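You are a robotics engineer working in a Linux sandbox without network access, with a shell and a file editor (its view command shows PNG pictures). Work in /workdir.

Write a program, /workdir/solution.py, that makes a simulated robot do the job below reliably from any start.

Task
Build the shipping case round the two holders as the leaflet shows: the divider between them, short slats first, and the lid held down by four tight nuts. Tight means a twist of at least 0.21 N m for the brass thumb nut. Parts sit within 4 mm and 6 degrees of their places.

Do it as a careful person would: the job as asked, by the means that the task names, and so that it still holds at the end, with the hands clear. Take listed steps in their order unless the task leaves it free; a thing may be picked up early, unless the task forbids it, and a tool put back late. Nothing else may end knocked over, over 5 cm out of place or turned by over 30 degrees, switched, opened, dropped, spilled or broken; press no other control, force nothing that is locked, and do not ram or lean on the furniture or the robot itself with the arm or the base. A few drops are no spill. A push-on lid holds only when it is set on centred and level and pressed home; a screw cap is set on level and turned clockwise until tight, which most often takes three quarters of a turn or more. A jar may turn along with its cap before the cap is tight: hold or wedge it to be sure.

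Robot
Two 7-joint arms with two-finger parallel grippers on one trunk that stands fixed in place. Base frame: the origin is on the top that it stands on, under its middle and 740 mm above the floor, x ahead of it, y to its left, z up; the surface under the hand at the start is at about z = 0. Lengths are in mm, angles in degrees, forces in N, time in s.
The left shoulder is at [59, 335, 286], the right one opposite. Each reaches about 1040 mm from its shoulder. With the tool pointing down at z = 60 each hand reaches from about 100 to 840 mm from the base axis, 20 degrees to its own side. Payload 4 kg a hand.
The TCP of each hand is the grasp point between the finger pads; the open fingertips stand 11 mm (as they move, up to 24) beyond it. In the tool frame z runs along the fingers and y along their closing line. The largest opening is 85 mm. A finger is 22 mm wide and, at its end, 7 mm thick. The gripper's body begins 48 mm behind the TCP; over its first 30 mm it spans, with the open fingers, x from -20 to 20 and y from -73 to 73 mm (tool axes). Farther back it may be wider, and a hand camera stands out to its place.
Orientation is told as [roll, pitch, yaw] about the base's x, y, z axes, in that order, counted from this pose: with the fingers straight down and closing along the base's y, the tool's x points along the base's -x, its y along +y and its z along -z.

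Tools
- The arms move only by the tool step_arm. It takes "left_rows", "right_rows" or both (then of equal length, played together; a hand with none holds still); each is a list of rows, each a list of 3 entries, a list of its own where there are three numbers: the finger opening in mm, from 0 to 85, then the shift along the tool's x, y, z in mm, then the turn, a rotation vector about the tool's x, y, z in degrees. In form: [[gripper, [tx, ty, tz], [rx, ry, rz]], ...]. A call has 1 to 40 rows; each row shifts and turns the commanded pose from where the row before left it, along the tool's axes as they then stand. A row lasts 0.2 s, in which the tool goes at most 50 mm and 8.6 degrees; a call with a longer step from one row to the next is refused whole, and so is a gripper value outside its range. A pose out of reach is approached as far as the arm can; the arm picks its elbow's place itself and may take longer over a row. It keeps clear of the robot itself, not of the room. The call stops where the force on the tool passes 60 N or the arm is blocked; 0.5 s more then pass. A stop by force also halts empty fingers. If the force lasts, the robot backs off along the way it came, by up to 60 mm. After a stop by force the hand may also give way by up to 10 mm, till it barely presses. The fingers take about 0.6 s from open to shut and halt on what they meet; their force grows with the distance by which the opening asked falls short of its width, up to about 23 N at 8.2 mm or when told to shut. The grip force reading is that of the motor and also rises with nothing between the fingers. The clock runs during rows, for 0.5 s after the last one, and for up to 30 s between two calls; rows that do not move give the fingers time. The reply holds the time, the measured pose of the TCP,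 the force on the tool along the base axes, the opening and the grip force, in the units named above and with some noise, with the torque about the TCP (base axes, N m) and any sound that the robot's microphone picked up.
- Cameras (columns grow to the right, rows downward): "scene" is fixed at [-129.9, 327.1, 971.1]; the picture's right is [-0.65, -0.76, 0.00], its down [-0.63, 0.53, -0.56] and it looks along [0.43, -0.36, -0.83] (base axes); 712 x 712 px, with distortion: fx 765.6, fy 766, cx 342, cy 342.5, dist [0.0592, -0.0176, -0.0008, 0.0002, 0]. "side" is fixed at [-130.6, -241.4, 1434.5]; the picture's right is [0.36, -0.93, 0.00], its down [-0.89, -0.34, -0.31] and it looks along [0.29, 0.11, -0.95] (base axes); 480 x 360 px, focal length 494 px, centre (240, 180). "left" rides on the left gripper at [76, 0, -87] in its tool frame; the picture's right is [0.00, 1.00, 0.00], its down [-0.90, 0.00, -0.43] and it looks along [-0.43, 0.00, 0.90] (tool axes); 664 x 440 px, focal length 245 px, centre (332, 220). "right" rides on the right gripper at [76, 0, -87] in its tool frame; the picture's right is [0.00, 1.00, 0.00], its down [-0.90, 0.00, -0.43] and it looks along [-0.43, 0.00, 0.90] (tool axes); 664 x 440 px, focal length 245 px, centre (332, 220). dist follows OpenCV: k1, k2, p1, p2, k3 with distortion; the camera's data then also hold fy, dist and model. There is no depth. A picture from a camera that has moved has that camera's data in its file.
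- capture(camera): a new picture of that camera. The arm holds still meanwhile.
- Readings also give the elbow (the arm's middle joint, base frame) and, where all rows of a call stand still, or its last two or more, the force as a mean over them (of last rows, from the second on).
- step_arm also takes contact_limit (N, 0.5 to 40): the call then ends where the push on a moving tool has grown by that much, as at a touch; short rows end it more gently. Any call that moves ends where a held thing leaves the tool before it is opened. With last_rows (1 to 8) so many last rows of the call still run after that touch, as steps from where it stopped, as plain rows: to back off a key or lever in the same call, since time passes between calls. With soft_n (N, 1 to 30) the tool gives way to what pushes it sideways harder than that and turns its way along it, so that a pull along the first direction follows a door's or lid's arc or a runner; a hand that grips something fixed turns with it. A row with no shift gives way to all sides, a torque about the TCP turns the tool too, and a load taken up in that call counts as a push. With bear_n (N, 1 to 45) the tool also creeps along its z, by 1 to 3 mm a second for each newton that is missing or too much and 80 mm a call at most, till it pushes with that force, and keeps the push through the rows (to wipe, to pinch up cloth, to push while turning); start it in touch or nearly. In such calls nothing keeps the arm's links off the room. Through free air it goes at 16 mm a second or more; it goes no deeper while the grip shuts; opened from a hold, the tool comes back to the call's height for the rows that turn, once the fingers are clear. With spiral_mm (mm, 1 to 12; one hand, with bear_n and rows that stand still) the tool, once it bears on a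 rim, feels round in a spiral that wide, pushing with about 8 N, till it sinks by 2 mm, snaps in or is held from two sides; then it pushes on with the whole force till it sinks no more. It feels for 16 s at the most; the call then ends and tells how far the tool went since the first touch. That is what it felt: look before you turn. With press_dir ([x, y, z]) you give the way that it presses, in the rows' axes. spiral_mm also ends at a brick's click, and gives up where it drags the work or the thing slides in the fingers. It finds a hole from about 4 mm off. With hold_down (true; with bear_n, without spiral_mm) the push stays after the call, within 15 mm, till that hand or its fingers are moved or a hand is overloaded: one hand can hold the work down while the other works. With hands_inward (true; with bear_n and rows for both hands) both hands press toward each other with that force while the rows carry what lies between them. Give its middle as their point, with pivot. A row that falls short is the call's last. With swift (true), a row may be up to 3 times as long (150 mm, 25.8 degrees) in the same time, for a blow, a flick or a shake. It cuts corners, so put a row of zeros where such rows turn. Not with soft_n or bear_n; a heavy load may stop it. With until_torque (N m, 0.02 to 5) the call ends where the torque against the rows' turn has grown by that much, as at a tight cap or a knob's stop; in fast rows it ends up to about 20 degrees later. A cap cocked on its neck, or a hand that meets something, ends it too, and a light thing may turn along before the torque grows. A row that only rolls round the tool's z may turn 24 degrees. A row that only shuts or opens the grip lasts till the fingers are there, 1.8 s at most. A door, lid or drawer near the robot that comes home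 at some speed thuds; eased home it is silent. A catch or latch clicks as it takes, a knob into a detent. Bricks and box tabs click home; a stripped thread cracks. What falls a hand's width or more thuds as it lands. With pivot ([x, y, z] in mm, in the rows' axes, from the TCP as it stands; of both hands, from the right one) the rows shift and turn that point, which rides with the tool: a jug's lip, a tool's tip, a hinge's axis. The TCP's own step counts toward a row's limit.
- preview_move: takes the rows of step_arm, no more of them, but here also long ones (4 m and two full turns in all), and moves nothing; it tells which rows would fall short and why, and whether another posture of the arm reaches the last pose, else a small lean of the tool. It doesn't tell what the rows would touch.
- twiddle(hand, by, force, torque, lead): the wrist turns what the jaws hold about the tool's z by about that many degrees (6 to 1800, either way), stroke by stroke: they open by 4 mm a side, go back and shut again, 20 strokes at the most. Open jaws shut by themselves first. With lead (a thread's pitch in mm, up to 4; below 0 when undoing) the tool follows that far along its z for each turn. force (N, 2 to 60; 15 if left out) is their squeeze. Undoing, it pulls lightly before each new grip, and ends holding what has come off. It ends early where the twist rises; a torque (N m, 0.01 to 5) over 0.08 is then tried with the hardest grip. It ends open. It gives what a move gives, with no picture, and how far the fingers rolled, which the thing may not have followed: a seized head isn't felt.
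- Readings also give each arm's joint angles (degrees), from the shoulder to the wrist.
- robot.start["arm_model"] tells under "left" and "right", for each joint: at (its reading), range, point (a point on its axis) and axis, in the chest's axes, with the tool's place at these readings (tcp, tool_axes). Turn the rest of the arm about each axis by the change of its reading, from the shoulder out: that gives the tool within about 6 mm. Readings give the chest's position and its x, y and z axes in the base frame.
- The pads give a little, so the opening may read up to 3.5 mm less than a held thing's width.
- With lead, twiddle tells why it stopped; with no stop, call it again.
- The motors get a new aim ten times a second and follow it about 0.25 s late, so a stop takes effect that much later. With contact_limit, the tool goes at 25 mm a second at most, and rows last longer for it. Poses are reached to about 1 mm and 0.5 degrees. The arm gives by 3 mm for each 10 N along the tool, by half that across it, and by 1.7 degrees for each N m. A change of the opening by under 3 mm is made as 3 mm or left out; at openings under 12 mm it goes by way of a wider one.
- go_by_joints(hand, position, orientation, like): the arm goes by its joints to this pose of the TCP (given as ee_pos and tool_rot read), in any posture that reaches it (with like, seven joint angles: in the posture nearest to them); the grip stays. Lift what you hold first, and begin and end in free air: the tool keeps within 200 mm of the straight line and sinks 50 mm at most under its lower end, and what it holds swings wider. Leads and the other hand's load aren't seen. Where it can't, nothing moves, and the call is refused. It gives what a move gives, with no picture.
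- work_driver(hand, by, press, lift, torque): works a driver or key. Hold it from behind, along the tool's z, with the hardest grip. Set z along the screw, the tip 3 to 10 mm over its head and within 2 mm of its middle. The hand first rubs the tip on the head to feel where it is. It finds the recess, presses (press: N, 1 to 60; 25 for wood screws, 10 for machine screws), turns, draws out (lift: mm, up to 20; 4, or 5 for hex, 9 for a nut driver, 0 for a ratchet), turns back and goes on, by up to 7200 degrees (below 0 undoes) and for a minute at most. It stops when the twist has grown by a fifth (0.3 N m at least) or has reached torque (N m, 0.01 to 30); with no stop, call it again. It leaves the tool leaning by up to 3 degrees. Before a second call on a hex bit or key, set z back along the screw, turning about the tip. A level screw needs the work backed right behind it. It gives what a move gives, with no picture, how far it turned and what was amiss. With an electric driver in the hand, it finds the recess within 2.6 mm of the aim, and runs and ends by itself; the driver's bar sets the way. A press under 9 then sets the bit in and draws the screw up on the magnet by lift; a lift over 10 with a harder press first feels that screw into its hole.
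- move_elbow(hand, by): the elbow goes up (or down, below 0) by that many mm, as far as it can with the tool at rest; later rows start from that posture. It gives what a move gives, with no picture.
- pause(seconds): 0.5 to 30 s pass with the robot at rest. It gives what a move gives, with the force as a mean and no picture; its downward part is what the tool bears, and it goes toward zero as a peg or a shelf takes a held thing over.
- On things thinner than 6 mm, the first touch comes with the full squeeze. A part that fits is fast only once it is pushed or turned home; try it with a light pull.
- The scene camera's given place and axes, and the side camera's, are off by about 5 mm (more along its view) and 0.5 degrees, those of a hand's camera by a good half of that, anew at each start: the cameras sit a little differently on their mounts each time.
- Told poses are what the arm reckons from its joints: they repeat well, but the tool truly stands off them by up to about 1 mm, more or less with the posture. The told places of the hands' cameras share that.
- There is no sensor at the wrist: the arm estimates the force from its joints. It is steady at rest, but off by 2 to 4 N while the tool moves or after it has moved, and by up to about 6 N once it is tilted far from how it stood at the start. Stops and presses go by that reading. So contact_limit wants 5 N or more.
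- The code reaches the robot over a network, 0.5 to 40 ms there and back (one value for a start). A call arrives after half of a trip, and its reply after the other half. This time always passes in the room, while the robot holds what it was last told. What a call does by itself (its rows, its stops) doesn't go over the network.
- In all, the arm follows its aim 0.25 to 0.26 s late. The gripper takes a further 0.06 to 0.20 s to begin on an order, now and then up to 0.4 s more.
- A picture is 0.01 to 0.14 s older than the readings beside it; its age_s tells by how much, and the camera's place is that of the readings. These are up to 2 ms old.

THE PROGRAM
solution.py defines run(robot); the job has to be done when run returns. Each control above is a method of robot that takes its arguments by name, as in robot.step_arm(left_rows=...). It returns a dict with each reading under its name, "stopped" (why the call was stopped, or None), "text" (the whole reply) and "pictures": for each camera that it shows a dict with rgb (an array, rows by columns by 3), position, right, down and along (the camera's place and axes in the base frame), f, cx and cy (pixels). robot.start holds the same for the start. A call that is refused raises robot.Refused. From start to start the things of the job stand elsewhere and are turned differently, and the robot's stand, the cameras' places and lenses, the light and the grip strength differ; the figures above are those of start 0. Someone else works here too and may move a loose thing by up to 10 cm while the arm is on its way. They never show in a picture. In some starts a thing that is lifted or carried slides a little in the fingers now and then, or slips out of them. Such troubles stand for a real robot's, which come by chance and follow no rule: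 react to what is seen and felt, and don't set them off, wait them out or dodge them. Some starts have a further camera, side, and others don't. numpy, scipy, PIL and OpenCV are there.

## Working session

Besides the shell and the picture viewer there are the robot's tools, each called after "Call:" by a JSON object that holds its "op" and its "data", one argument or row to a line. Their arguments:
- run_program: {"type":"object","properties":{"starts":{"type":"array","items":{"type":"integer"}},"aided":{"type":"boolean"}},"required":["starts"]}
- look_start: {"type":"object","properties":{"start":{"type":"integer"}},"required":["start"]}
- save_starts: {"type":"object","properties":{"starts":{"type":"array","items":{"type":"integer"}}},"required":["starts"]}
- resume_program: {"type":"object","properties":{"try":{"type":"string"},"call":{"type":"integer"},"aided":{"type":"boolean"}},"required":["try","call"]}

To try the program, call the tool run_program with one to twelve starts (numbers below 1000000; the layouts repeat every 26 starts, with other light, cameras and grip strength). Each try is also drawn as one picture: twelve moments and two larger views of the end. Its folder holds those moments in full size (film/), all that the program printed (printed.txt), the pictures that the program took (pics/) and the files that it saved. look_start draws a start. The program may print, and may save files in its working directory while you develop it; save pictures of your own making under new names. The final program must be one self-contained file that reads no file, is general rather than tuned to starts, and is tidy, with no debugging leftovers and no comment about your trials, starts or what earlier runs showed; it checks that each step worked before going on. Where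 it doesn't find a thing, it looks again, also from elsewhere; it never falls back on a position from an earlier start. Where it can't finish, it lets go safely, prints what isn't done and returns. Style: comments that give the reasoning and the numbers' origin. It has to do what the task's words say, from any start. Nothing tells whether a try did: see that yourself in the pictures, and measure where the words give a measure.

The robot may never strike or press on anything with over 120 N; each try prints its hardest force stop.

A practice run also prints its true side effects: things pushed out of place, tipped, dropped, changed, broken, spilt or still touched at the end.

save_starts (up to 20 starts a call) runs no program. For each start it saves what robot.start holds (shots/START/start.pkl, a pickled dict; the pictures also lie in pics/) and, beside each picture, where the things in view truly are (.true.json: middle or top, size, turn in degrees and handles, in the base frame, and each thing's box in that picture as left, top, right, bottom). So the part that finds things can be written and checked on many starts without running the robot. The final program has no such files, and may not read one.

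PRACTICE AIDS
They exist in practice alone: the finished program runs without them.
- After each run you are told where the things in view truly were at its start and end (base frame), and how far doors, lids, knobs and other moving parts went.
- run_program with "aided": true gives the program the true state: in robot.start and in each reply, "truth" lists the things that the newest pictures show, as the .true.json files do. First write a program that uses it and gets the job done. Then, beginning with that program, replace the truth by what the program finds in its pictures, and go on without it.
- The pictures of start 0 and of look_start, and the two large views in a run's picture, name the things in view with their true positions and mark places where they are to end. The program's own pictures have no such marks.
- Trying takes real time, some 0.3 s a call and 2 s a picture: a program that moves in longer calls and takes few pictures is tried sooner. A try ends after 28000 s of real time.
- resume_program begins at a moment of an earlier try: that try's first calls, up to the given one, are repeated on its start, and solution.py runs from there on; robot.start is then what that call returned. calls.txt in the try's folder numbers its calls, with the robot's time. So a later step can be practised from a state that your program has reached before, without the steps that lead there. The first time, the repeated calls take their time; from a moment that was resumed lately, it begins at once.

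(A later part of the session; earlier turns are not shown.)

```bash
cd /workdir && cat dev/p2_vision.py
```

```text
# ---------------------------------------------------------------- seeing

def sample(image, pixels):
    """The image at fractional pixel places."""
    flat = np.reshape(pixels, (-1, pixels.shape[-2], 2)).astype(np.float32)
    out = np.concatenate([cv2.remap(image, flat[first:first + 30000], None, cv2.INTER_LINEAR,       # remap's limit
                                    borderMode=cv2.BORDER_REPLICATE) for first in range(0, len(flat), 30000)])
    return out.reshape(pixels.shape[:-1] + image.shape[2:])


def edge_field(image, blur):
    """Edges as double-angle vectors of length 0 to 1. Summed along a line's normal they
    reward an edge that runs with the line and punish one that crosses it."""
    gx, gy = (cv2.Sobel(image, cv2.CV_32F, *order, scale=1 / 8) for order in ((1, 0), (0, 1)))
    xx, yy, xy = (gx * gx).sum(2), (gy * gy).sum(2), (gx * gy).sum(2)
    field = np.dstack([xx - yy, 2 * xy]) / (xx + yy + 9.0 ** 2)[..., None]    # grain stays under 9 a pixel
    return cv2.GaussianBlur(field, (0, 0), blur)


def camera_pose(picture):
    frame = pose(*picture["position"])
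    frame[:3, :3] = Rotation.from_matrix(np.array([picture[key] for key in ("right", "down", "along")]).T).as_matrix()
    return frame


class View:
    """A hand camera's picture. holder is the camera's told pose on the tool, mount the correction
    to that, and load the solids of what the fingers hold, in the tool frame."""

    def __init__(self, picture, holder, mount, opening, load=()):
        self.image = cv2.GaussianBlur(np.asarray(picture["rgb"], np.float32), (0, 0), 0.5)
        self.focal = picture["f"]
        self.centre = np.array([picture["cx"], picture["cy"]]) - 0.5
        self.told = camera_pose(picture)
        self.camera, self.tool = self.told @ twist(mount), self.told @ inverse(holder)
        self.opening, self.load = opening, load
        # Wood and brass are redder than the green mat, whose own tint depends on the camera.
        red, green = self.image[..., 0], self.image[..., 1]
        warmth = (red - green) / (red + green + 20)
        self.warmth = warmth - np.percentile(warmth[:240][green[:240] > 40], 12)

    @property
    def eye(self):
        return self.camera[:3, 3]

    def from_tool(self, tool):
        """The same camera with the tool at another pose."""
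        view = copy.copy(self)
        view.camera, view.tool = tool @ inverse(self.tool) @ self.camera, tool
        return view

    def in_hand(self):
        """The view counted from the tool, for looking at what rides in the fingers."""
        view = self.from_tool(pose())
        view.load = ()
        return view

    def depth(self, points):
        return (points - self.eye) @ self.camera[:3, 2]

    def project(self, points):
        local = (points - self.eye) @ self.camera[:3, :3]
        return local[..., :2] / np.maximum(local[..., 2:], 1.0) * self.focal + self.centre

    def within(self, pixels, border=4):
        height, width = self.image.shape[:2]
        return ((pixels >= border) & (pixels < (width - border, height - border))).all(axis=-1)

    def sees(self, points, solids=()):
        fingers = hand_solids(round(self.opening))[:-len(CAMERA_AND_WRIST)]
        blocks = joined(moved(joined(fingers, self.load), self.tool), solids)
        return self.within(self.project(points)) & (self.depth(points) > 20) & ~hidden(points, self.eye, blocks)

    def free(self):
        """1 where the picture isn't covered by the gripper, 0 there and along its border."""
        free = np.pad(np.ones(np.subtract(self.image.shape[:2], 2), np.float32), 1)
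        for *spans, frame in gripper_pieces(self.opening):
            corners = carry(frame, list(itertools.product(*spans)))
            corners[:, 2] = np.maximum(corners[:, 2], -85)      # the rest is behind the camera
            hull = cv2.convexHull(self.project(carry(self.tool, corners)).astype(np.int32))
            cv2.fillConvexPoly(free, hull, 0)
        return cv2.erode(free, np.ones((9, 9), np.uint8))

    def field(self):
        return edge_field(self.image, 1.0) * self.free[..., None]

    def plane(self, xs, ys, z):
        """Pixels of a level grid of points."""
        grid = np.stack(np.broadcast_arrays(xs[None, :], ys[:, None], z), axis=-1)
        return self.project(grid)


def trace(view, edges, frame):
    """Where a part's edge samples lie, in space and in the picture, and their normals there."""
    points, along = carry(frame, edges[:, :3]), edges[:, 3:6] @ frame[:3, :3].T
    points = points + edges[:, 15:16] * unit(np.cross(along, view.eye - points))
    pixels = view.project(points)
    normals = unit(view.project(points + 0.1 * along) - pixels)[:, ::-1] * (1, -1)
    return points, pixels, normals


def usable_edges(view, edges, frame, solids):
    """The samples that this view shows, without those whose side face is seen so nearly
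    edge-on that its two edges blur into one."""
    points, pixels, normals = trace(view, edges, frame)
    sight = unit(view.eye - points) @ frame[:3, :3]
    first, second = (edges[:, 6:9] * sight).sum(1), (edges[:, 9:12] * sight).sum(1)
    flank = np.abs(((view.project(points + edges[:, 12:15] @ frame[:3, :3].T) - pixels) * normals).sum(1))
    blurred = (second > 0) & (flank > 0.4) & (flank < 3.0)
    facing = (np.maximum(first, second) > GRAZING) | (edges[:, 15] != 0)
    return edges[facing & ~blurred & view.sees(points, solids)]


def find_steps(view, pixels, normals, reach):
    """Along each normal, the offset of the best colour step within reach, and its steepness."""
    ticks = np.arange(-reach - 2.5, reach + 2.51, 0.25)
    line = pixels[:, None] + normals[:, None] * ticks[:, None]
    along = (normals[:, ::-1] * (1, -1))[:, None]
    profile = sum(sample(view.image, line + k * along) for k in (-0.8, 0, 0.8)) / 3

    def steepness(values):
        return 4 * np.linalg.norm(ndimage.gaussian_filter1d(values, 1.5, axis=1, order=1), axis=2)

    slope = steepness(profile)
    peaks = (slope == ndimage.maximum_filter1d(slope, 5, axis=1)) & (np.abs(ticks) <= reach + 0.5)
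    merit = np.sqrt(slope) * peaks / (1 + 0.5 * (ticks / reach) ** 2)
    best, rows = merit.argmax(1), np.arange(len(pixels))
    # The lens blurs light, not grey levels: only with the gamma undone is the step's middle
    # where the edge is.
    slope_of_light = steepness((profile / 255) ** 2.2) * (np.abs(ticks - ticks[best, None]) <= 1.75)
    weight = np.maximum(slope_of_light - 0.6 * slope_of_light.max(1, keepdims=True), 0) + 1e-12
    return (weight * ticks).sum(1) / weight.sum(1), slope[rows, best] * (merit[rows, best] > 0)


LYING = (10, 10, 1.0, 0.3, 0.3, 6)      # how far a fit may move a part that rests on something level
FAR = (7, 4, 2.5, 1.5, 1.5)             # the pixels searched in each round of a fit that starts some mm off


def fit(shape, guess, views, freedom=LYING, solids=(), reaches=(4, 2.5, 1.5, 1.5)):
    """Moves the shape from the guess until its edges lie on the pictures' edges."""
    step, stiffness = np.zeros(6), np.diag(1 / np.array(freedom, float) ** 2)
    edges = [usable_edges(view, shape.edges, guess, solids) for view in views]
    pairs = [(view, rows) for view, rows in zip(views, edges) if len(rows)]
    if sum(map(len, edges)) < 12:
        return Part(shape, guess, 0.0)
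    for reach in reaches:
        frame, slopes, offsets, strengths, slack = guess @ twist(step), [], [], [], []
        for view, rows in pairs:
            points, pixels, normals = trace(view, rows, frame)
            offset, strength = find_steps(view, pixels, normals, reach)
            outward = (normals * (pixels - view.centre)).sum(1, keepdims=True)
            by_shift = np.hstack([normals * view.focal, -outward]) @ view.camera[:3, :3].T
            by_shift /= view.depth(points)[:, None]
            by_turn = np.radians(np.cross(points - frame[:3, 3], by_shift))
            slopes.append(np.hstack([by_shift @ guess[:3, :3], by_turn @ guess[:3, :3]]))
            offsets.append(offset)
            strengths.append(strength)
            slack.append(0.55 + 0.2 * view.focal / view.depth(points))      # the shapes are good to 0.2 mm
        slopes, offsets, found = np.vstack(slopes), np.hstack(offsets), np.hstack(strengths) > 5
        change = np.zeros(6)
        for scale in (reach, reach / 2, reach / 4, reach / 4):
            weight = found / (1 + ((offsets - slopes @ change) / scale) ** 2) ** 2 / 0.7 ** 2
            change = np.linalg.solve(slopes.T * weight @ slopes + stiffness,
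                                     slopes.T * weight @ offsets - stiffness @ step)
        step = step + change
    agrees, groups = found & (np.abs(offsets - slopes @ change) < np.hstack(slack)), np.vstack(edges)[:, 16]
    shown = [k for k in set(groups) if np.sum(groups == k) > np.sum(shape.edges[:, 16] == k) / 3]
    support = min([agrees.mean()] + [agrees[groups == k].mean() + 0.3 for k in shown])
    return Part(shape, guess @ twist(step), float(support))


def woodenness(part, views, solids=()):
    """The share of the part's inner points that don't show the mat's colour."""
    points, votes = carry(part.pose, part.shape.inner), []
    for view in views:
        pixels = view.project(points)
        bright = sample(view.image, pixels)[:, 0] > 225         # where the red is clipped, the colour is lost
        votes += list(((sample(view.warmth, pixels) > 0.045) | bright)[view.sees(points, solids)])
    return float(np.mean(votes)) if votes else 0.0


def level_template(shape, yaw):
    """The shape's level edges, turned: their places, their heights in steps of 4 mm below the
    topmost one, and their normals as double-angle vectors."""
    rows = shape.edges[(np.abs(shape.edges[:, 5]) < 0.8) & (shape.edges[:, 2] > 1)]
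    turn = pose(z=shape.rest, yaw=yaw)
    points, along = carry(turn, rows[:, :3]), rows[:, 3:6] @ turn[:3, :3].T
    double = 2 * np.arctan2(along[:, 0], -along[:, 1])
    top = points[:, 2].max()
    heights = np.round(top - 4 * np.round((top - points[:, 2]) / 4 - 1e-6), 1)
    return points[:, :2], heights, np.c_[np.cos(double), np.sin(double)].astype(np.float32)


def candidates(shape, views, region, count, level=0.0):
    """Rough poses of a shape that rests at that level in region = (x0, x1, y0, y1). The pictures
    are laid onto the planes of its edges, where only edges at that height agree between them."""
    cell = 2.0 if shape.period else 1.0
    places, heights, _ = level_template(shape, 0)
    extent = np.linalg.norm(places, axis=1).max()
    pad = int(extent / cell) + 2
    xs, ys = (np.arange(a - pad * cell, b + pad * cell, cell) for a, b in (region[:2], region[2:]))
    fields = {z: np.zeros((len(ys), len(xs), 3), np.float32) for z in set(heights)}
    for view in views:
        for z, total in fields.items():
            pixels = view.plane(xs, ys, level + z)
            seen = cv2.erode(sample(view.free, pixels), np.ones((5, 5), np.uint8))
            total += np.dstack([edge_field(sample(view.image, pixels), 0.9) * seen[..., None], seen])
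    fields = {z: [total[..., k] / np.maximum(total[..., 2], 1) for k in (0, 1)] for z, total in fields.items()}
    best = np.full((len(ys) - 2 * pad, len(xs) - 2 * pad), -1.0, np.float32)
    best_yaw = np.zeros_like(best)
    for yaw in np.arange(0, shape.period or 1, np.degrees(1.8 * cell / extent)):
        score = np.zeros_like(best)
        places, heights, normals = level_template(shape, yaw)
        for (i, j), z, normal in zip(np.round(places / cell).astype(int) + pad, heights, normals):
            for field, weight in zip(fields[z], normal):
                score += weight * field[j:j + best.shape[0], i:i + best.shape[1]]
        score /= len(places)
        best_yaw[score > best] = yaw
        best = np.maximum(best, score)
    rows, columns = np.nonzero((best == ndimage.maximum_filter(best, 7)) & (best > 0.1))
    order = np.argsort(-best[rows, columns])[:count]
    return [pose(xs[columns[k] + pad], ys[rows[k] + pad], level + shape.rest, yaw=best_yaw[rows[k], columns[k]])
            for k in order]


def clearest(fits, views, count, solids, least):
    """Up to count of the fits that are well borne out and take up no other thing's room."""
    parts = []
    for part in sorted(fits, key=lambda part: -part.support):
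        inner = carry(part.pose, part.shape.inner)
        if (part.support >= least and woodenness(part, views, solids) > 0.75
                and clearance(inner, solids_of(parts)) > 5 and clearance(inner, joined(solids)) > 1):
            parts.append(part)
    return parts[:count]


def detect(shape, views, region, count, solids, least, level=0.0):
    """Up to count parts of this shape that rest in the region, on the table or at that level over it."""
    fits = [fit(shape, guess, views, solids=solids) for guess in candidates(shape, views, region, 2 * count + 5, level)]
    return clearest([Part(shape, part.pose, part.support, level > 0) for part in fits], views, count, solids, least)


def edge_strength(view, points, along):
    """How plainly the picture shows edges that run through the points in those directions."""
    pixels = view.project(points)
    x, y = np.moveaxis(unit(view.project(points + along) - pixels), -1, 0)
    return (sample(view.field, pixels) * np.stack([y * y - x * x, -2 * x * y], axis=-1)).sum(-1)


def stray_lines(view, parts):
    """The picture's straight lines that are no edges of the gripper or of these parts, as pairs of pixels."""
    free = view.free.copy()
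    for part in parts:
        places, along = part.shape.edges[:, :3], part.shape.edges[:, 3:6]
        strokes = carry(part.pose, np.stack([places - 5 * along, places + 5 * along], axis=1))
        cv2.polylines(free, np.round(view.project(strokes[view.depth(strokes[:, 0]) > 50])).astype(np.int32), False, 0, 2)
    ends = cv2.createLineSegmentDetector().detect(view.image[..., 0].astype(np.uint8))[0].reshape(-1, 2, 2)
    clear = sample(free, np.linspace(ends[:, 0], ends[:, 1], 10, axis=1)).mean(axis=1) > 0.3
    return ends[clear & (np.linalg.norm(ends[:, 0] - ends[:, 1], axis=1) > 22) & sample(view.free, ends).all(axis=1)]


def stray_edges(views, parts, solids):
    """The plainest straight edges over the table that belong to none of the parts and solids, as pairs
    of end points. Each line in one picture is cut with the planes of the lines in the others."""
    fans, found = [], []
    for view in views:
        ends = stray_lines(view, parts)
        rays = np.dstack([(ends - view.centre) / view.focal, np.ones((len(ends), 2))]) @ view.camera[:3, :3].T
        fans.append((view.eye, unit(rays), unit(np.cross(rays[:, 0], rays[:, 1]))))
    for (eye, rays, planes), (other_eye, other_rays, other_planes) in itertools.permutations(fans, 2):
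        a, b = np.nonzero(np.abs(planes @ other_planes.T) < 0.97)       # planes that cross at 14 degrees or more
        depth = (other_planes[b] @ (other_eye - eye))[:, None, None] / (rays[a] @ other_planes[b, :, None] + 1e-9)
        ends = eye + depth * rays[a]
        toward = unit(ends.mean(axis=1) - other_eye)[:, :, None]
        overlap = (other_rays[b] @ toward).min(axis=(1, 2)) > other_rays.prod(axis=1).sum(axis=1)[b]
        length = np.linalg.norm(ends[:, 0] - ends[:, 1], axis=1)
        over_table = ((ends > (60, -720, 3)) & (ends < (680, 720, 260))).all(axis=(1, 2))
        found.append(ends[overlap & over_table & (length > 45) & (length < 245)])
    ends = np.vstack(found)
    points = ends[:, :1] + np.linspace(0.05, 0.95, 8)[:, None] * (ends[:, 1:] - ends[:, :1])
    clear = np.all([(points @ solid[:, :3].T + solid[:, 3]).max(axis=2) > 3 for solid in solids], axis=0).mean(axis=1) > 0.5
    ends, points = ends[clear], points[clear]
    along = unit(ends[:, 1:] - ends[:, :1])
    score = sum(np.maximum(edge_strength(view, points, along).mean(axis=1), 0) ** 2 for view in views)
    score, chosen = score * np.linalg.norm(ends[:, 0] - ends[:, 1], axis=1) ** 0.25, []
    for _ in range(min(len(ends), 90)):     # a line's other pieces count for less once it has been chosen
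        best = ends[score.argmax()]
        in_line = np.linalg.norm(np.cross(ends - best[0], unit(best[1] - best[0])), axis=2).max(axis=1) < 4
        same = np.minimum(np.abs(ends - best).max(axis=(1, 2)), np.abs(ends - best[::-1]).max(axis=(1, 2))) < 15
        score[in_line] *= np.where(same[in_line], 0, 0.8)
        chosen.append(best)
    return chosen


def line_frame(start, end):
    """A frame at start whose x points to end."""
    frame = pose(*start)
    frame[:3, :3] = Rotation.align_vectors([end - start], [X])[0].as_matrix()
    return frame


def detect_astray(shape, views, strays, count, solids, least):
    """Up to count parts of this shape in any pose: one of its long edges is laid along a stray
    edge, end to end, and it is turned about that in steps that move it by 8 mm."""
    rows = shape.edges[::max(1, len(shape.edges) // 90)]
    girth = np.abs(carry(inverse(line_frame(*shape.spines[0])), rows[:, :3])[:, 1:]).max()
    rolls = np.array([pose(roll=roll) for roll in np.arange(0, 360, np.degrees(8 / girth))])
    guesses, fits = [], []
    for ends, spine in itertools.product(strays, shape.spines):
        frames = np.vstack([line_frame(*seen) @ rolls @ inverse(line_frame(*own))
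                            for seen in (ends, ends[::-1]) for own in (spine, spine[::-1])])
        points, along, first, second = (rows[:, k:k + 3] @ frames[:, :3, :3].transpose(0, 2, 1) for k in (0, 3, 6, 9))
        points += frames[:, None, :3, 3]
        total, shown = 0, 1
        for view in views:
            sight = unit(view.eye - points)
            facing = np.maximum((first * sight).sum(2), (second * sight).sum(2)) > GRAZING
            total, shown = total + (edge_strength(view, points, along) * facing).sum(1), shown + facing.sum(1)
        score = total / shown * (points[..., 2].min(axis=1) > -5)
        guesses += [(score[k], frames[k]) for k in np.argsort(-score)[:2]]
    for _, frame in sorted(guesses, key=lambda guess: -guess[0]):
        inner = carry(frame, shape.inner)
        new = all(np.linalg.norm(carry(part.pose, shape.inner).mean(0) - inner.mean(0)) > 5 for part in fits)
        if new and clearance(inner, solids) > -1 and len(fits) < 12 + 6 * count:
            for reaches in ((5, 4, 2.5, 1.5), (4, 2.5, 1.5, 1.5)):
                part = fit(shape, frame, views, (8,) * 6, solids, reaches)
                frame = part.pose
            fits.append(Part(shape, frame @ shape.flip if frame[2, 2] < 0 else frame, part.support, True))
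    return clearest(fits, views, count, solids, least)


def holes_in(view, z):
    """Middles of the dark round holes in the faces that lie z above the table."""
    xs, ys = np.arange(60.0, 560), np.arange(-700.0, 700)
    pixels = view.plane(xs, ys, z)
    sharp = np.linalg.norm(np.gradient(pixels, axis=1), axis=2) > 0.45      # a hole spans 4 pixels or more
    red = sample(view.image[..., 0], pixels)
    radius = np.hypot(*np.mgrid[-8:9, -8:9])
    core = cv2.filter2D(red, -1, (radius < 3.3) / np.sum(radius < 3.3))
    collar = cv2.erode(cv2.GaussianBlur(red, (0, 0), 0.8), ((radius > 6.6) & (radius < 7.6)).astype(np.uint8))
    contrast = (collar - core) / (collar + 20) * (sharp & view.within(pixels, 12))
    hole = Shape("hole", [ring(0, 0, 0, HOLE_RADIUS, 24)])
    fits = [fit(hole, pose(xs[i], ys[j], z), [view], (5, 5, 0.01, 0.01, 0.01, 0.01), reaches=(2, 1.5))
            for j, i in zip(*np.nonzero((contrast == ndimage.maximum_filter(contrast, 11)) & (contrast > 0.25)))]
    return [part.pose[:3, 3] for part in fits if part.support > 0.85]


def calibrate(views):
    """The correction of a hand camera's told pose that makes the slats' and the lid's holes
    stand still from view to view. Also gives how many sightings agree with it."""
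    sightings = [(k, place) for k, view in enumerate(views) for place in holes_in(view, SLAT_HEIGHT)]
    holes, used = [], set()
    for _, place in sightings:          # no two holes are nearer than 30 mm to each other
        near = [n for n, (_, other) in enumerate(sightings) if n not in used and np.linalg.norm(other - place) < 17]
        if len({sightings[n][0] for n in near}) == len(near) >= 3:
            used.update(near)
            holes.append([sightings[n] for n in near])
    if len(holes) < 4:
        return np.zeros(6), 0
    which = np.array([(n, k) for n, seen in enumerate(holes) for k, _ in seen])
    pixels = np.array([views[k].project(place) for seen in holes for k, place in seen])
    told = np.array([view.told for view in views])
    # The unknowns are the mount's shift and turn and the holes' places, each with a prior.
    prior = np.r_[np.zeros(6), np.ravel([seen[0][1] for seen in holes])]
    spread = np.r_[5, 5, 8, 0.5, 0.5, 0.5, np.full(3 * len(holes), 50.0)]

    def errors(values):
        cameras = inverse(told @ twist(values[:6]))[which[:, 1]]
        local = np.einsum("nij,nj->ni", cameras[:, :3, :3], values[6:].reshape(-1, 3)[which[:, 0]]) + cameras[:, :3, 3]
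        return np.r_[np.ravel(local[:, :2] / local[:, 2:] * views[0].focal + views[0].centre - pixels),
                     0.3 * (values - prior) / spread]

    values = prior.copy()
    for scales in ((10, 5, 2, 1), (3, 1.5, 0.8, 0.8)):
        for scale in scales:
            error = errors(values)
            slopes = np.array([(errors(values + 1e-3 * axis) - error) / 1e-3 for axis in np.eye(len(values))]).T
            weight = 1 / (1 + (error / scale) ** 2)
            weight[pixels.size:] = 1
            values -= np.linalg.solve(slopes.T * weight @ slopes, slopes.T * weight @ error)
        # Now it is plain which holes are the lid's. Their known heights fix the mount along its view.
        prior[8::3] = np.where(values[8::3] > (SLAT_HEIGHT + LID_THICKNESS) / 2, SLAT_HEIGHT, LID_THICKNESS)
        spread[8::3] = 0.2
    return values[:6], int(np.sum(np.abs(errors(values)[:pixels.size]).reshape(-1, 2).max(axis=1) < 0.8))
```

```bash
cd /workdir && cat dev/p3_arm.py
```

```text
# ---------------------------------------------------------------- moving

DOWN = pose(pitch=180)                  # the tool's axes at roll, pitch and yaw zero
UPPER_ARM, FOREARM, WRIST = 421.0, 314.0, 310.0     # from the arm model; the last one ends at the TCP
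TRAVEL_Z = ROD_TOP + 18                 # nothing on the table is taller than the rods
TOUCH = 8                               # N; the force reading is off by up to 4 N in motion


def lean_and_yaw(tool):
    """The tool's turn from straight down as a lean about a level axis (x, y) and then a yaw.
    Unlike roll and pitch, this stays well defined when the tool lies level."""
    x, y, z = (tool @ DOWN)[2, :3]
    lean = unit([y, -x, 0]) * np.degrees(np.arccos(np.clip(z, -1, 1)))
    level = tool @ DOWN @ twist(np.r_[0, 0, 0, -lean])
    return np.r_[lean[:2], np.degrees(np.arctan2(level[1, 0], level[0, 0]))]


class Trouble(Exception):
    """A step didn't go as planned. It may be tried again after a new look."""


class Arm:
    """One hand: where it is, what it holds, and how to move it and look with it."""

    def __init__(self, robot, name):
        self.robot, self.name, self.side = robot, name, 1 if name == "left" else -1
        start = robot.start
        self.shoulder = np.add(start["chest position"], start["arm_model"][name]["point"][1])
        self.read(start)
        self.grip = float(np.clip(self.opening, 0, 85))
        self.holder = inverse(self.tool) @ camera_pose(start["pictures"][name])
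        self.mount, self.calibrated = np.zeros(6), False
        self.load = None                # the part in the fingers, with its pose in the tool frame
        self.slipped_at = None          # where a part fell from them during this step
        self.keep_out = joined()        # the solids that stand higher than the rods

    def read(self, reply):
        self.tool = pose(*reply[self.name + "_ee_pos"], *reply[self.name + "_tool_rot"]) @ DOWN
        self.opening, self.joints = reply[self.name + "_grip_width"], reply[self.name + "_joint angles"]
        self.twist = -float(np.dot(reply[self.name + "_moment"], self.tool[:3, 2]))    # against a clockwise turn
        return reply

    def look(self):
        picture = self.robot.capture(camera=self.name)["pictures"][self.name]
        return View(picture, self.holder, self.mount, self.opening, self.load.solids() if self.load else ())

    # ---- what the arm can reach

    def middle_yaw(self, tool):
        """The middle of the last joint's range lies 140 degrees round from the arm's own direction."""
        x, y, _ = carry(tool, -WRIST * Z) - self.shoulder
        return np.degrees(np.arctan2(y, x)) + 140 * self.side

    def yaw(self, tool):
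        """The tool's yaw, counted within that range, so that no move winds past the joint's stop."""
        middle = self.middle_yaw(tool)
        return middle + (lean_and_yaw(tool)[2] - middle + 180) % 360 - 180

    def polar(self, tool):
        """The wrist's distance and bearing from the shoulder, seen from above; the TCP's height;
        and the tool's lean and yaw."""
        x, y, _ = carry(tool, -WRIST * Z) - self.shoulder
        return np.r_[np.hypot(x, y), np.degrees(np.arctan2(y, x)), tool[2, 3], lean_and_yaw(tool)[:2], self.yaw(tool)]

    def from_polar(self, distance, bearing, z, roll, pitch, yaw):
        tool = pose(z=z, yaw=yaw) @ twist([0, 0, 0, roll, pitch, 0]) @ DOWN
        wrist = self.shoulder + carry(pose(yaw=bearing), distance * X)
        return shifted(tool, (wrist + WRIST * tool[:3, 2]) * (1, 1, 0))

    def strain(self, tool):
        """How near the pose is to the joints' limits; it is in reach below 1. The elbow's range
        keeps the wrist 243 to 734 mm from the shoulder, and the wrist bends by up to 117 degrees."""
        line = carry(tool, -WRIST * Z) - self.shoulder
        length, out = np.linalg.norm(line), unit(line)
        cosine = np.clip((FOREARM ** 2 + length ** 2 - UPPER_ARM ** 2) / (2 * FOREARM * length), -1, 1)
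        forearm = out * cosine - unit(Z - out[2] * out) * np.sqrt(1 - cosine ** 2)
        bend = np.degrees(np.arccos(forearm @ tool[:3, 2]))
        return max(abs(length - 488) / 236, bend / 112, abs(self.yaw(tool) - self.middle_yaw(tool)) / 176)

    def bulk(self):
        """Points on the hand and its load, in the tool frame."""
        points = hand_points(round(self.opening))
        if self.load is None:
            return points
        shape = self.load.shape
        return np.vstack([points, carry(self.load.pose, np.vstack([shape.feet, shape.edges[::3, :3]]))])

    def aloft(self, tool):
        """The pose raised until fingers and load clear everything on the table."""
        return shifted(tool, max(TRAVEL_Z - carry(tool, self.bulk())[:, 2].min(), 0) * Z)

    # ---- rows

    def between(self, start, end, shares):
        """Poses on the way from start to end, on an arc round the shoulder."""
        a, b = self.polar(start), self.polar(end)
        return [self.from_polar(*(a + share * (b - a))) for share in shares]

    def rows(self, way, step):
        """Rows along the poses, with a half step at each end for a gentle start and stop."""
        rows = []
        for start, end in itertools.pairwise(way):
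            eighths = [untwist(inverse(a) @ b) for a, b in itertools.pairwise(self.between(start, end, np.arange(9) / 8))]
            count = int(np.ceil(8 * (np.linalg.norm(np.reshape(eighths, (8, 2, 3)), axis=2) / (step, 8.2)).max()))
            shares = [0, 1] if count < 2 else np.clip((np.arange(count + 2) - 0.5) / count, 0, 1)
            for a, b in itertools.pairwise(self.between(start, end, shares)):
                row = untwist(inverse(a) @ b)
                rows.append([self.grip, row[:3].tolist(), row[3:].tolist()])
        return rows

    def send(self, rows, **options):
        for first in range(0, len(rows), 40):
            reply = self.read(self.robot.step_arm(**{self.name + "_rows": rows[first:first + 40]}, **options))
            if self.load and self.opening < self.load.shape.width - 4:
                name, self.load, self.slipped_at = self.load.shape.name, None, self.tool[:2, 3]
                raise Trouble(f"the {name} slipped out of the fingers")
            if reply["stopped"]:
                return reply["stopped"]
        return None

    def play(self, rows, **options):
        """Plays the rows; gives the reason if the tool didn't get to their end. Rows are always
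        counted from the measured pose, so the joints' lag doesn't add up from move to move."""
        aim = functools.reduce(np.matmul, (twist(np.r_[shift, turn]) for _, shift, turn in rows), self.tool)
        stopped = self.send(rows, **options)
        miss = untwist(inverse(aim) @ self.tool)
        if stopped or (np.linalg.norm(miss[:3]) < 10 and np.linalg.norm(miss[3:]) < 3):
            return stopped
        self.send(self.rows([aim, self.tool], 47))      # only a stop calls the commanded pose back by itself
        return "out of reach"

    # ---- moves

    def move(self, *targets):
        """Through free air."""
        stopped = self.play(self.rows([self.tool, *targets], 47))
        if stopped:
            raise Trouble(f"the {self.name} hand didn't get where it was sent: {stopped}")

    def feel(self, target, force=TOUCH):
        """Slowly toward the target; True if a touch ended the move."""
        return self.play(self.rows([self.tool, target], 5), contact_limit=force) is not None

        self.grip = float(opening)
        self.play([[self.grip, [0, 0, 0], [0, 0, 0]]])

    def roll(self, turn, lead=0.0, **options):
        """Turns the tool about its own z, following a thread of that lead; True if it was stopped."""
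        count = int(abs(turn) // 23.9) + 1
        return self.play([[self.grip, [0, 0, lead * turn / 360 / count], [0, 0, turn / count]]] * count,
                         **options) is not None

    def route(self, start, end):
        """The way between two raised poses. The upper arm stands upright with the wrist some 270 mm
        from the shoulder; a turn made there winds the shoulder up, and swings the load against the
        arm's column. So wide turns are made farther out, as far as there is room."""
        a, b = self.polar(start), self.polar(end)
        ways = [[start, end]] if np.abs(a - b)[[1, 5]].max() < 30 else []
        for distance, lift in itertools.product((430, 380, 330), (0, 70, 140)):
            ways.append([start, *(self.from_polar(max(p[0], distance), p[1], p[2] + lift, *p[3:]) for p in (a, b)), end])
        bulk = self.bulk()

        def room(tools):
            points = np.vstack([carry(tool, bulk) for tool in tools])
            return (min(clearance(points, self.keep_out), points[:, 2].min() - TRAVEL_Z + 35, 30)
                    - 300 * max(max(map(self.strain, tools)) - 1, 0))

        enough, rooms = room([start, end]) - 3, []
        for way in ways:
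            rooms.append(room([tool for leg in itertools.pairwise(way) for tool in self.between(*leg, np.arange(16) / 16)]))
            if rooms[-1] > enough:
                break
        return ways[np.argmax(rooms)]

    def travel(self, target):
        """Up, across and down to the target."""
        if self.wound_up():
            self.unwind()
        way = [self.tool, *self.route(self.aloft(self.tool), self.aloft(target)), target]
        self.move(*(a for before, a in itertools.pairwise(way[:-1]) if differ(a, before) and differ(a, target)), target)

    def park(self):
        """To its own side, clear of where the other hand works."""
        rest = pose(420, 500 * self.side, 300, yaw=40 * self.side) @ DOWN
        if apart(self.tool, rest) > 30:
            self.travel(rest)

    # ---- the posture

    def last_joint(self, tool):
        """About where the last joint stands at that pose in the usual posture."""
        return 20 - self.side * (self.yaw(tool) - self.middle_yaw(tool))

    def wound_up(self):
        """The arm picks its own elbow, and may come to stand with its shoulder turned half round, or
        with its wrist on the far side of the last joint's stop."""
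        first, second, third, *_, last = self.joints
        return second < -15 or max(abs(first), abs(third)) > 145 or abs(last - self.last_joint(self.tool)) > 180

    def unwind(self):
        """Back to the usual posture. With the upper arm upright the first and third joints turn about
        the same line, so there they can be turned back without the hand swinging far."""
        _, bearing, *_, yaw = self.polar(self.tool)
        self.play(self.rows([self.tool, self.aloft(self.tool), self.from_polar(330, bearing, 430, 0, 0, yaw)], 47))
        target = self.from_polar(350, bearing, 430, 0, 0, bearing + 90 * self.side)
        try:
            self.read(self.robot.move_elbow(hand=self.name, by=100))
            self.read(self.robot.go_by_joints(
                hand=self.name, position=target[:3, 3].tolist(), orientation=angles(target @ DOWN).tolist(),
                like=[float(-bearing * self.side), 5, 0, 80, 0, 95, float(self.last_joint(target))]))
        except self.robot.Refused as refusal:
            print(f"The {self.name} arm keeps its posture: {refusal}")
```

```bash
cd /workdir && sed -n 1,340p dev/p4_job.py
```

```text
# ---------------------------------------------------------------- planning

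def pinch(bottom, top, width, tilt):
    """The tool on an upright bar: as deep as 3 mm over its bottom, so that the bar doesn't swing
    in the pads (which are 22 mm wide), and leaning by tilt with the pads centred on the bar."""
    tip = bottom + 3 + 11 * np.sin(np.radians(tilt))
    return pose(-(top - tip) / 2 * np.tan(np.radians(tilt)), 0, tip, pitch=tilt) @ DOWN @ pose(z=-tip_reach(width))


def grasps(shape, awkward):
    """Tool poses in the part's frame, each with a cost. A lean of about 20 degrees lifts the camera
    over the part, and lets the arm fold far enough to reach the table beside its own shoulder.
    The awkward ones are for a part that can't be had by the others."""
    turns, offsets = [pose(), pose(yaw=180)], (-30, 30) if awkward else (0,)
    if shape is HOLDER:                 # by a wide board, which leans outward
        wall = pose(0, 35.6, 140, roll=-HOLDER_TAPER)
        return [(turn @ wall @ flip @ pose(pitch=tilt) @ DOWN, abs(tilt) / 30)
                for turn in turns for flip in turns for tilt in ((-15, 27) if awkward else (0, 15))]
    if shape is DIVIDER:
        return [(turn @ pose(z=DIVIDER_HEIGHT - 2, pitch=tilt) @ DOWN, 0)
                for turn in turns for tilt in ((-18, 18) if awkward else (0,))]
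    if shape is NUT:
        return [(pose(yaw=yaw) @ pinch(-0.5, NUT_HEIGHT, shape.width, tilt), tilt / 15)
                for yaw in range(0, 360, 20) for tilt in ((15, 28) if awkward else (0,))]
    bottom, top = (LID_THICKNESS, HANDLE_TOP) if shape is LID else (0, SLAT_HEIGHT)
    return [(turn @ pose(x=offset) @ pinch(bottom, top, shape.width, tilt), abs(tilt - 20) / 25)
            for turn in turns for offset in offsets for tilt in (0, 10, 20, 27, 34)]


def odd_grasps(part):
    """Every way to close the fingers on a part, however it lies: the tool's pose in the part's
    frame, the width gripped, and a cost for leaning, for gripping off the middle and for a shallow grip."""
    middle = part.shape.edges[:, :3].mean(axis=0)
    for (hold, width), pitch, yaw, depth in itertools.product(part.shape.holds, range(0, 360, 15), (0, 180), (-1, 2.5, 6, 10)):
        grasp = hold @ pose(pitch=pitch) @ pose(z=depth - tip_reach(width), yaw=yaw)
        yield grasp, width, 4 + 4 * (part.pose @ grasp)[2, 2] + np.linalg.norm(hold[:3, 3] - middle) / 50 + (10 - depth) / 8


def upward(tool):
    """The steepest way up in the plane of the pads: along it the fingers slide clear of a part."""
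    return unit(Z - tool[2, 1] * tool[:3, 1])


# meeting: None, or where the hand holds the part out and the grasp by which the other one takes it
Plan = collections.namedtuple("Plan", "cost arm part grasp width opening meeting", defaults=[None])


class Step:
    """One part to put in. seat is its pose in the case's frame; its underside meets what guides
    it at the height entry, and it is let go at the height release."""

    def __init__(self, shape, seat, entry, release=None):
        self.shape, self.seat, self.entry = shape, seat, entry
        self.release = seat[2, 3] if release is None else release


class Tightening:
    """A nut on its rod that is to be run down to its seat and tightened."""
    shape = None

    def __init__(self, seat):
        self.seat = seat


def leaflet_steps():
    steps = [Step(DIVIDER, pose(z=FLOOR_TOP), RAIL_TOP)]
    steps += [Step(HOLDER, pose(0, side * HOLDER_Y, FLOOR_TOP), BLOCK_TOP) for side in (1, -1)]
    # No finger fits beside the holders, so a slat is let go just over their rims, once the rods
    # are right through it; they guide it the rest of the way.
    free = HOLDER_HEIGHT + FLOOR_TOP - 1
    for layer in range(3):
        z = FLOOR_TOP + 2 * layer * SLAT_HEIGHT
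        steps += [Step(SHORT, pose(0, side * ROD_Y, z), ROD_TOP, free) for side in (1, -1)]
        steps += [Step(LONG, pose(side * ROD_X, 0, z + SLAT_HEIGHT, yaw=90), ROD_TOP, free) for side in (1, -1)]
    steps.append(Step(LID, pose(z=LID_SEAT, yaw=90), ROD_TOP))
    for x, y in RODS:
        steps += [Step(NUT, pose(x, y, THREAD_TOP), ROD_TOP), Tightening(pose(x, y, NUT_SEAT))]
    return steps


# x, y, z, pitch and yaw for the left hand, mirrored for the right one. The camera looks on its half
# of the table from all round, which is what shows how it is mounted.
SURVEY = [(400, 470, 270, 25, 10), (500, 400, 320, 15, 70), (420, 430, 290, 0, 150),
          (410, 250, 260, 10, 130), (330, 170, 270, 20, 60), (480, 130, 330, 20, 0)]
# How far a fit may move a part between the flat pads, if it is held fast and if it has slid
STEADY, SLID = (1.0, 0.7, 0.7, 0.3, 0.3, 0.4), (4, 1.0, 3, 0.3, 4, 0.5)
SEATED = (1.5, 1.5, 1, 0.5, 0.5, 1)     # the play that a part has in the case
ASTRAY = (3, 3, 3, 2, 2, 2)             # how far a fit may move a part that may lie any way
HOVER, STAND_OFF = 42, 130              # a hand pauses this far from a part, and from the other hand's
STROKE = 330                            # the last joint's range is 350 degrees
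LEAST = {CASE: 0.5, DIVIDER: 0.6, HOLDER: 0.55, LID: 0.65, SHORT: 0.7, LONG: 0.7, NUT: 0.6}


# ---------------------------------------------------------------- the job

class Job:
    def __init__(self, robot):
        self.arms = [Arm(robot, "right"), Arm(robot, "left")]
        self.steps = leaflet_steps()    # those still to do
        self.case = None
        self.built = []                 # parts in the case, posed in its frame
        self.tight = []                 # tightenings that no later one has put in doubt
        self.loose = []                 # parts on the table
        self.fixed = joined()           # all else that takes up room
        self.stale = list(self.arms)    # the arms whose half of the table wants a new look
        self.busy = self.arms[0]
        self.taken_from = None          # where the part in the fingers lay, unless it has changed hands
        self.awaited = None             # the step whose part has been over its place, but not yet seen in it
        self.tried = []                 # the grasps that were tried for this step
        self.setbacks = 0               # of this step
        # The arms' columns, the camera mast and the wall behind the table
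        for x, y, _ in [arm.shoulder for arm in self.arms] + [(0, 0, 0)]:
            self.keep_clear_of(box((x - 50, x + 50), (y - 50, y + 50), (0, 340)))
        self.keep_clear_of(box((670, 900), (-1000, 1000), (0, 1000)))

    # ---- what is where

    def keep_clear_of(self, solid):
        self.fixed = joined(self.fixed, solid)
        for arm in self.arms:
            arm.keep_out = self.fixed

    def in_case(self):
        return moved(solids_of(self.built), self.case.pose)

    def obstacles(self, but=None):
        parts = [part for part in self.loose + [self.case] if part is not but]
        return joined(solids_of(parts), self.in_case(), self.fixed)

    def missing(self, shape):
        return sum(step.shape is shape for step in self.steps) - sum(part.shape is shape for part in self.loose)

    def other(self, arm):
        return self.arms[arm is self.arms[0]]

    def make_way_for(self, arm):
        self.busy = arm
        self.other(arm).park()

    def survey(self, arm):
        """Looks over the arm's half of the table and notes afresh what lies there. After each
        setback it looks from other places."""
        self.make_way_for(arm)
        arm.grip, views = 85.0, []
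        aside = carry(pose(yaw=137 * self.setbacks), min(12 * self.setbacks, 36) * X)
        tools = [pose(x, y * arm.side, z, 0, pitch, yaw * arm.side) @ DOWN for x, y, z, pitch, yaw in SURVEY]
        if arm.slipped_at is not None:  # and from all round the place where something fell
            spot = pose(np.clip(arm.slipped_at[0], 340, 440), np.clip(arm.slipped_at[1], -520, 520), 310)
            middle = arm.middle_yaw(spot @ DOWN)
            tools += [spot @ pose(yaw=middle - turn * arm.side) @ pose(x=-90) @ DOWN for turn in range(150, -151, -60)]
        for tool in (shifted(tool, aside) for tool in tools):
            if arm.strain(tool) < 1:
                arm.travel(tool)
                views.append(arm.look())
        if not arm.calibrated:
            arm.mount, sightings = calibrate(views)
            if sightings < 25:
                raise Trouble(f"the {arm.name} camera saw too few holes to be calibrated")
            arm.calibrated = True
            for view in views:
                view.camera = view.told @ twist(arm.mount)
        self.find_case(views)
        self.find_parts(arm, views)
        if self.other(arm).calibrated:  # both halves have been seen
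            self.find_strays(views)
        step = self.awaited
        if step and self.in_place(step, views):     # and it has to be missing from everywhere else
            seat = self.case.pose @ step.seat
            self.loose = [part for part in self.loose if part.shape is not step.shape or apart(part.pose, seat) > 8]
            if self.missing(step.shape) > 0:
                self.finish(step)

    def find_case(self, views):
        fits, guesses = [], candidates(CASE, views, (230, 580, -300, 300), 6)
        for guess in guesses + ([self.case.resting()] if self.case else []):
            guess = guess @ pose(yaw=180 * (guess[0, 0] < 0))       # it looks the same both ways round
            fits.append(fit(CASE, guess, views, solids=moved(solids_of(self.built), guess)))
        best = max(fits, key=lambda part: part.support, default=None)
        if best is None or best.support < LEAST[CASE]:
            raise Trouble("the case wasn't found")
        if self.case is None:           # the leaflet stands behind it, a little to a side, and leans back
            fits = [fit(LEAFLET, pose(*best.pose[:2, 3] + (94, aside), pitch=30), views, (6, 6, 0.1, 0.1, 0.5, 1),
                        best.solids(), FAR) for aside in range(-80, 81, 8)]
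            self.keep_clear_of(max(fits, key=lambda part: part.support).solids())
        self.case = best

    def find_parts(self, arm, views):
        middle = self.case.pose[1, 3]
        region = (110, 660, *sorted((middle - 110 * arm.side, 690 * arm.side)))
        self.loose = [part for part in self.loose if (part.pose[1, 3] - middle) * arm.side < 0]
        for shape in (HOLDER, DIVIDER, LID, SHORT, LONG, NUT):
            count = sum(step.shape is shape for step in self.steps)
            others = [part for part in self.loose if part.shape is not shape]
            solids = joined(solids_of(others), self.in_case(), self.case.solids(), self.fixed)
            for part in detect(shape, views, region, count, solids, LEAST[shape]) if count else []:
                self.loose = [old for old in self.loose if old.shape is not shape or apart(old.pose, part.pose) > 12]
                self.loose.append(part)

    def find_strays(self, views):
        """A part that is missing has fallen over, or onto something."""
        shapes = [shape for shape in (HOLDER, DIVIDER, LID, SHORT, LONG) if self.missing(shape) > 0]
        strays = stray_edges(views, self.loose, self.obstacles()) if shapes else []
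        for shape in shapes:
            self.loose += detect_astray(shape, views, strays, self.missing(shape), self.obstacles(), LEAST[shape])
        if self.steps[0].shape is NUT and self.missing(NUT) > 0:
            x, y, _ = self.case.pose[:3, 3]
            self.loose += detect(NUT, views, (x - 130, x + 130, y - 130, y + 130), self.missing(NUT),
                                 self.obstacles(), LEAST[NUT], NUT_SEAT)

    @staticmethod
    def locate_part(part, views, solids):
        """Brings the pose of a loose part up to date."""
        new = fit(part.shape, part.resting(), views, ASTRAY if part.astray else LYING, solids, FAR)
        if new.support < LEAST[part.shape] - (0.2 if part.astray else 0.1) or woodenness(new, views, solids) < 0.6:
            raise Trouble(f"the {part.shape.name} isn't where it was")
        part.pose = new.pose

    def locate_case(self, views):
        """Brings the case's pose up to date. The newest picture has to bear that out by itself, if
        it shows enough, or else the case was moved after the others were taken."""
        solids = self.in_case()
        new = fit(CASE, self.case.resting(), views, solids=solids, reaches=FAR)
        support = new.support
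        if len(views) > 1 and len(usable_edges(views[-1], CASE.edges, new.pose, solids)) > 40:
            support = fit(CASE, new.pose, views[-1:], (1, 1, 0.3, 0.1, 0.1, 0.5), solids, (2.5, 1.5, 1.5)).support
        if min(support, new.support) < LEAST[CASE] - 0.1:
            raise Trouble("the case isn't where it was")
        self.case = new

    @staticmethod
    def locate_load(arm):
        """Takes a picture and finds how the part now lies in the fingers. One picture tells little of
        its depth and swing between the pads, so it counts as unmoved unless another pose fits better,
        and the more so the farther off that is."""
        view = arm.look()
        shape, held, inside = arm.load.shape, arm.load.pose, [view.in_hand()]
        best = fit(shape, held, inside, STEADY)
        down = unit(-arm.tool[2, :3] * (1, 0, 1))       # the way its weight draws it between the pads
        guesses = [pose(*slide * down + 12 * Z, pitch=swing) @ pose(z=-12) @ held
                   for slide in (0, 6, 12) for swing in ((0, -8, 8, -16, 16) if best.support < 0.6 else (0,))]

        def merit(part):
            change = np.linalg.norm(untwist(inverse(held) @ part.pose).reshape(2, 3), axis=1)
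            return part.support - change @ (0.005, 0.025)

        other = max((fit(shape, guess, inside, SLID, reaches=(10, *FAR)) for guess in guesses), key=merit)
        if merit(other) > merit(best) + 0.08:
            best = other
        if best.support < 0.35:
            raise Trouble(f"the {shape.name} can't be made out in the fingers")
        arm.load, view.load = best, best.solids()
        return view

    # ---- taking a part from the table

    def tool_at(self, seat, held, height):
        """The tool's pose that has the held part over its seat, with its underside at that height."""
        return self.case.pose @ shifted(seat, (height - seat[2, 3]) * Z) @ inverse(held)

    def seats(self, arm, step, held):
        """The part fits either way round (a nut any way): for each way that the arm can manage in
        this grip, its cost, the tool's yaw and the seat."""
        options = []
        solids = joined(self.case.solids(), self.in_case(), self.fixed)
        for yaw in range(0, 360, step.shape.period or 20):
            seat = step.seat @ pose(yaw=yaw)
            low, high = (self.tool_at(seat, held, z) for z in (step.release, TRAVEL_Z + 10))
            strain = max(arm.strain(low), arm.strain(high))
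            if strain < 1 and clearance(carry(low, hand_points(round(step.shape.width) + 8)), solids) > 0.5:
                options.append((3 * strain ** 12, arm.yaw(high), seat))
        return options

    @staticmethod
    def easiest(seats, yaw):
        """Cost and pose of the best of the seats for a tool that comes from this yaw."""
        return min(((cost + abs(there - yaw) / 400, seat) for cost, there, seat in seats),
                   key=lambda option: option[0], default=(np.inf, None))

    def approaches(self, arm, part, grasp, width):
        """The finger openings that have room on the way to this grasp, each after its cost. The tool
        leans by 63 degrees at most, which keeps the wrist and the forearm above the table's things."""
        frame = part.resting()
        tool = frame @ grasp
        if tool[2, 2] > -0.45 or carry(tool, hand_points(round(width)))[:, 2].min() < 1.5:
            return
        strain = max(arm.strain(tool), arm.strain(shifted(tool, TRAVEL_Z * Z)))
        if strain > 1:
            return
        cost = 3 * strain ** 12 + 3 * sum(not differ(tool, earlier) for earlier in self.tried)
        way, solids = [shifted(tool, back * upward(tool)) for back in (0, HOVER / 2, HOVER)], self.obstacles(but=part)
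        own = np.vstack([carry(inverse(there) @ frame, part.shape.edges[:, :3]) for there in way])
        for opening in {min(round(width) + spare, 85) for spare in (20, 13, 8, 6)}:
            points = np.vstack([carry(there, hand_points(opening)) for there in way])
            room = min(clearance(points, solids), (opening - width) / 2)
            # The fingers' tapered backs may nudge a neighbour by 2 mm.
            if room > -2 and points[:, 2].min() > 1.5 and clearance(own, hand_solids(opening)) > 1:
                yield cost + 7 / (room + 2.5), opening

    def in_reach(self, arm, parts):
        """The parts on the arm's side of the case, or on it."""
        return [part for part in parts if arm.calibrated and (part.pose[1, 3] - self.case.pose[1, 3]) * arm.side > -110]

    def direct_plans(self, step, parts, awkward):
        """The ways for one hand to take one of the parts and set it in."""
        width = step.shape.width
        for arm in self.arms:
            near = self.in_reach(arm, parts)
            for grasp, cost in grasps(step.shape, awkward) if near else []:
                seats = self.seats(arm, step, inverse(grasp))
                for part in near if seats else []:
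                    effort = cost + self.easiest(seats, arm.yaw(part.pose @ grasp))[0]
                    effort += 2 * (step.shape is NUT and step.seat[1, 3] * arm.side < 0)    # each hand its own rods
                    for more, opening in self.approaches(arm, part, grasp, width):
                        yield Plan(effort + more, arm, part, grasp, width, opening)

    def meetings(self, giver, grasp, opening, takes, shape):
        """The ways to pass a part that is held by this grasp to the other hand, which may use one of
        the takes: each a cost, the giver's pose and the take. The hands meet over the middle of the
        table, pointing down and toward each other, each with its wrist on its own side."""
        taker = self.other(giver)
        for take, cost in takes:
            room = min(clearance(carry(inverse(grasp) @ take @ pose(z=-back), hand_points(round(shape.width) + 20)),
                                 hand_solids(opening)) for back in (0, HOVER / 2))
            wrists = carry(grasp, -WRIST * Z) - carry(take, -WRIST * Z)
            if room < 10 or np.linalg.norm(wrists) < 220:
                continue
            turn = Rotation.align_vectors([giver.side * Y, -Z], [wrists, grasp[:3, 2] + take[:3, 2]], [np.inf, 1])[0]
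            facing = twist(np.r_[0, 0, 0, turn.as_rotvec(degrees=True)]) @ pose(*-take[:3, 3])
            for x, z, yaw in itertools.product((340, 420), (340, 420), (-30, 0, 30)):
                frame = pose(x, 0, z, yaw=yaw) @ facing
                strain = max(arm.strain(frame @ tool @ pose(z=-back)) for back in (0, STAND_OFF)
                             for arm, tool in ((giver, grasp), (taker, take)))
                if strain < 0.95:
                    yield cost + 3 * strain ** 6 + 20 / room + abs(yaw) / 100, (frame @ grasp, take)

    def two_handed_plans(self, step, parts):
        """The best few ways for one hand to take a part as it can and pass it to the other."""
        for arm in self.arms:
            takes = [(take, cost + awkward) for awkward in (False, True) for take, cost in grasps(step.shape, awkward)
                     if self.seats(self.other(arm), step, inverse(take))]
```

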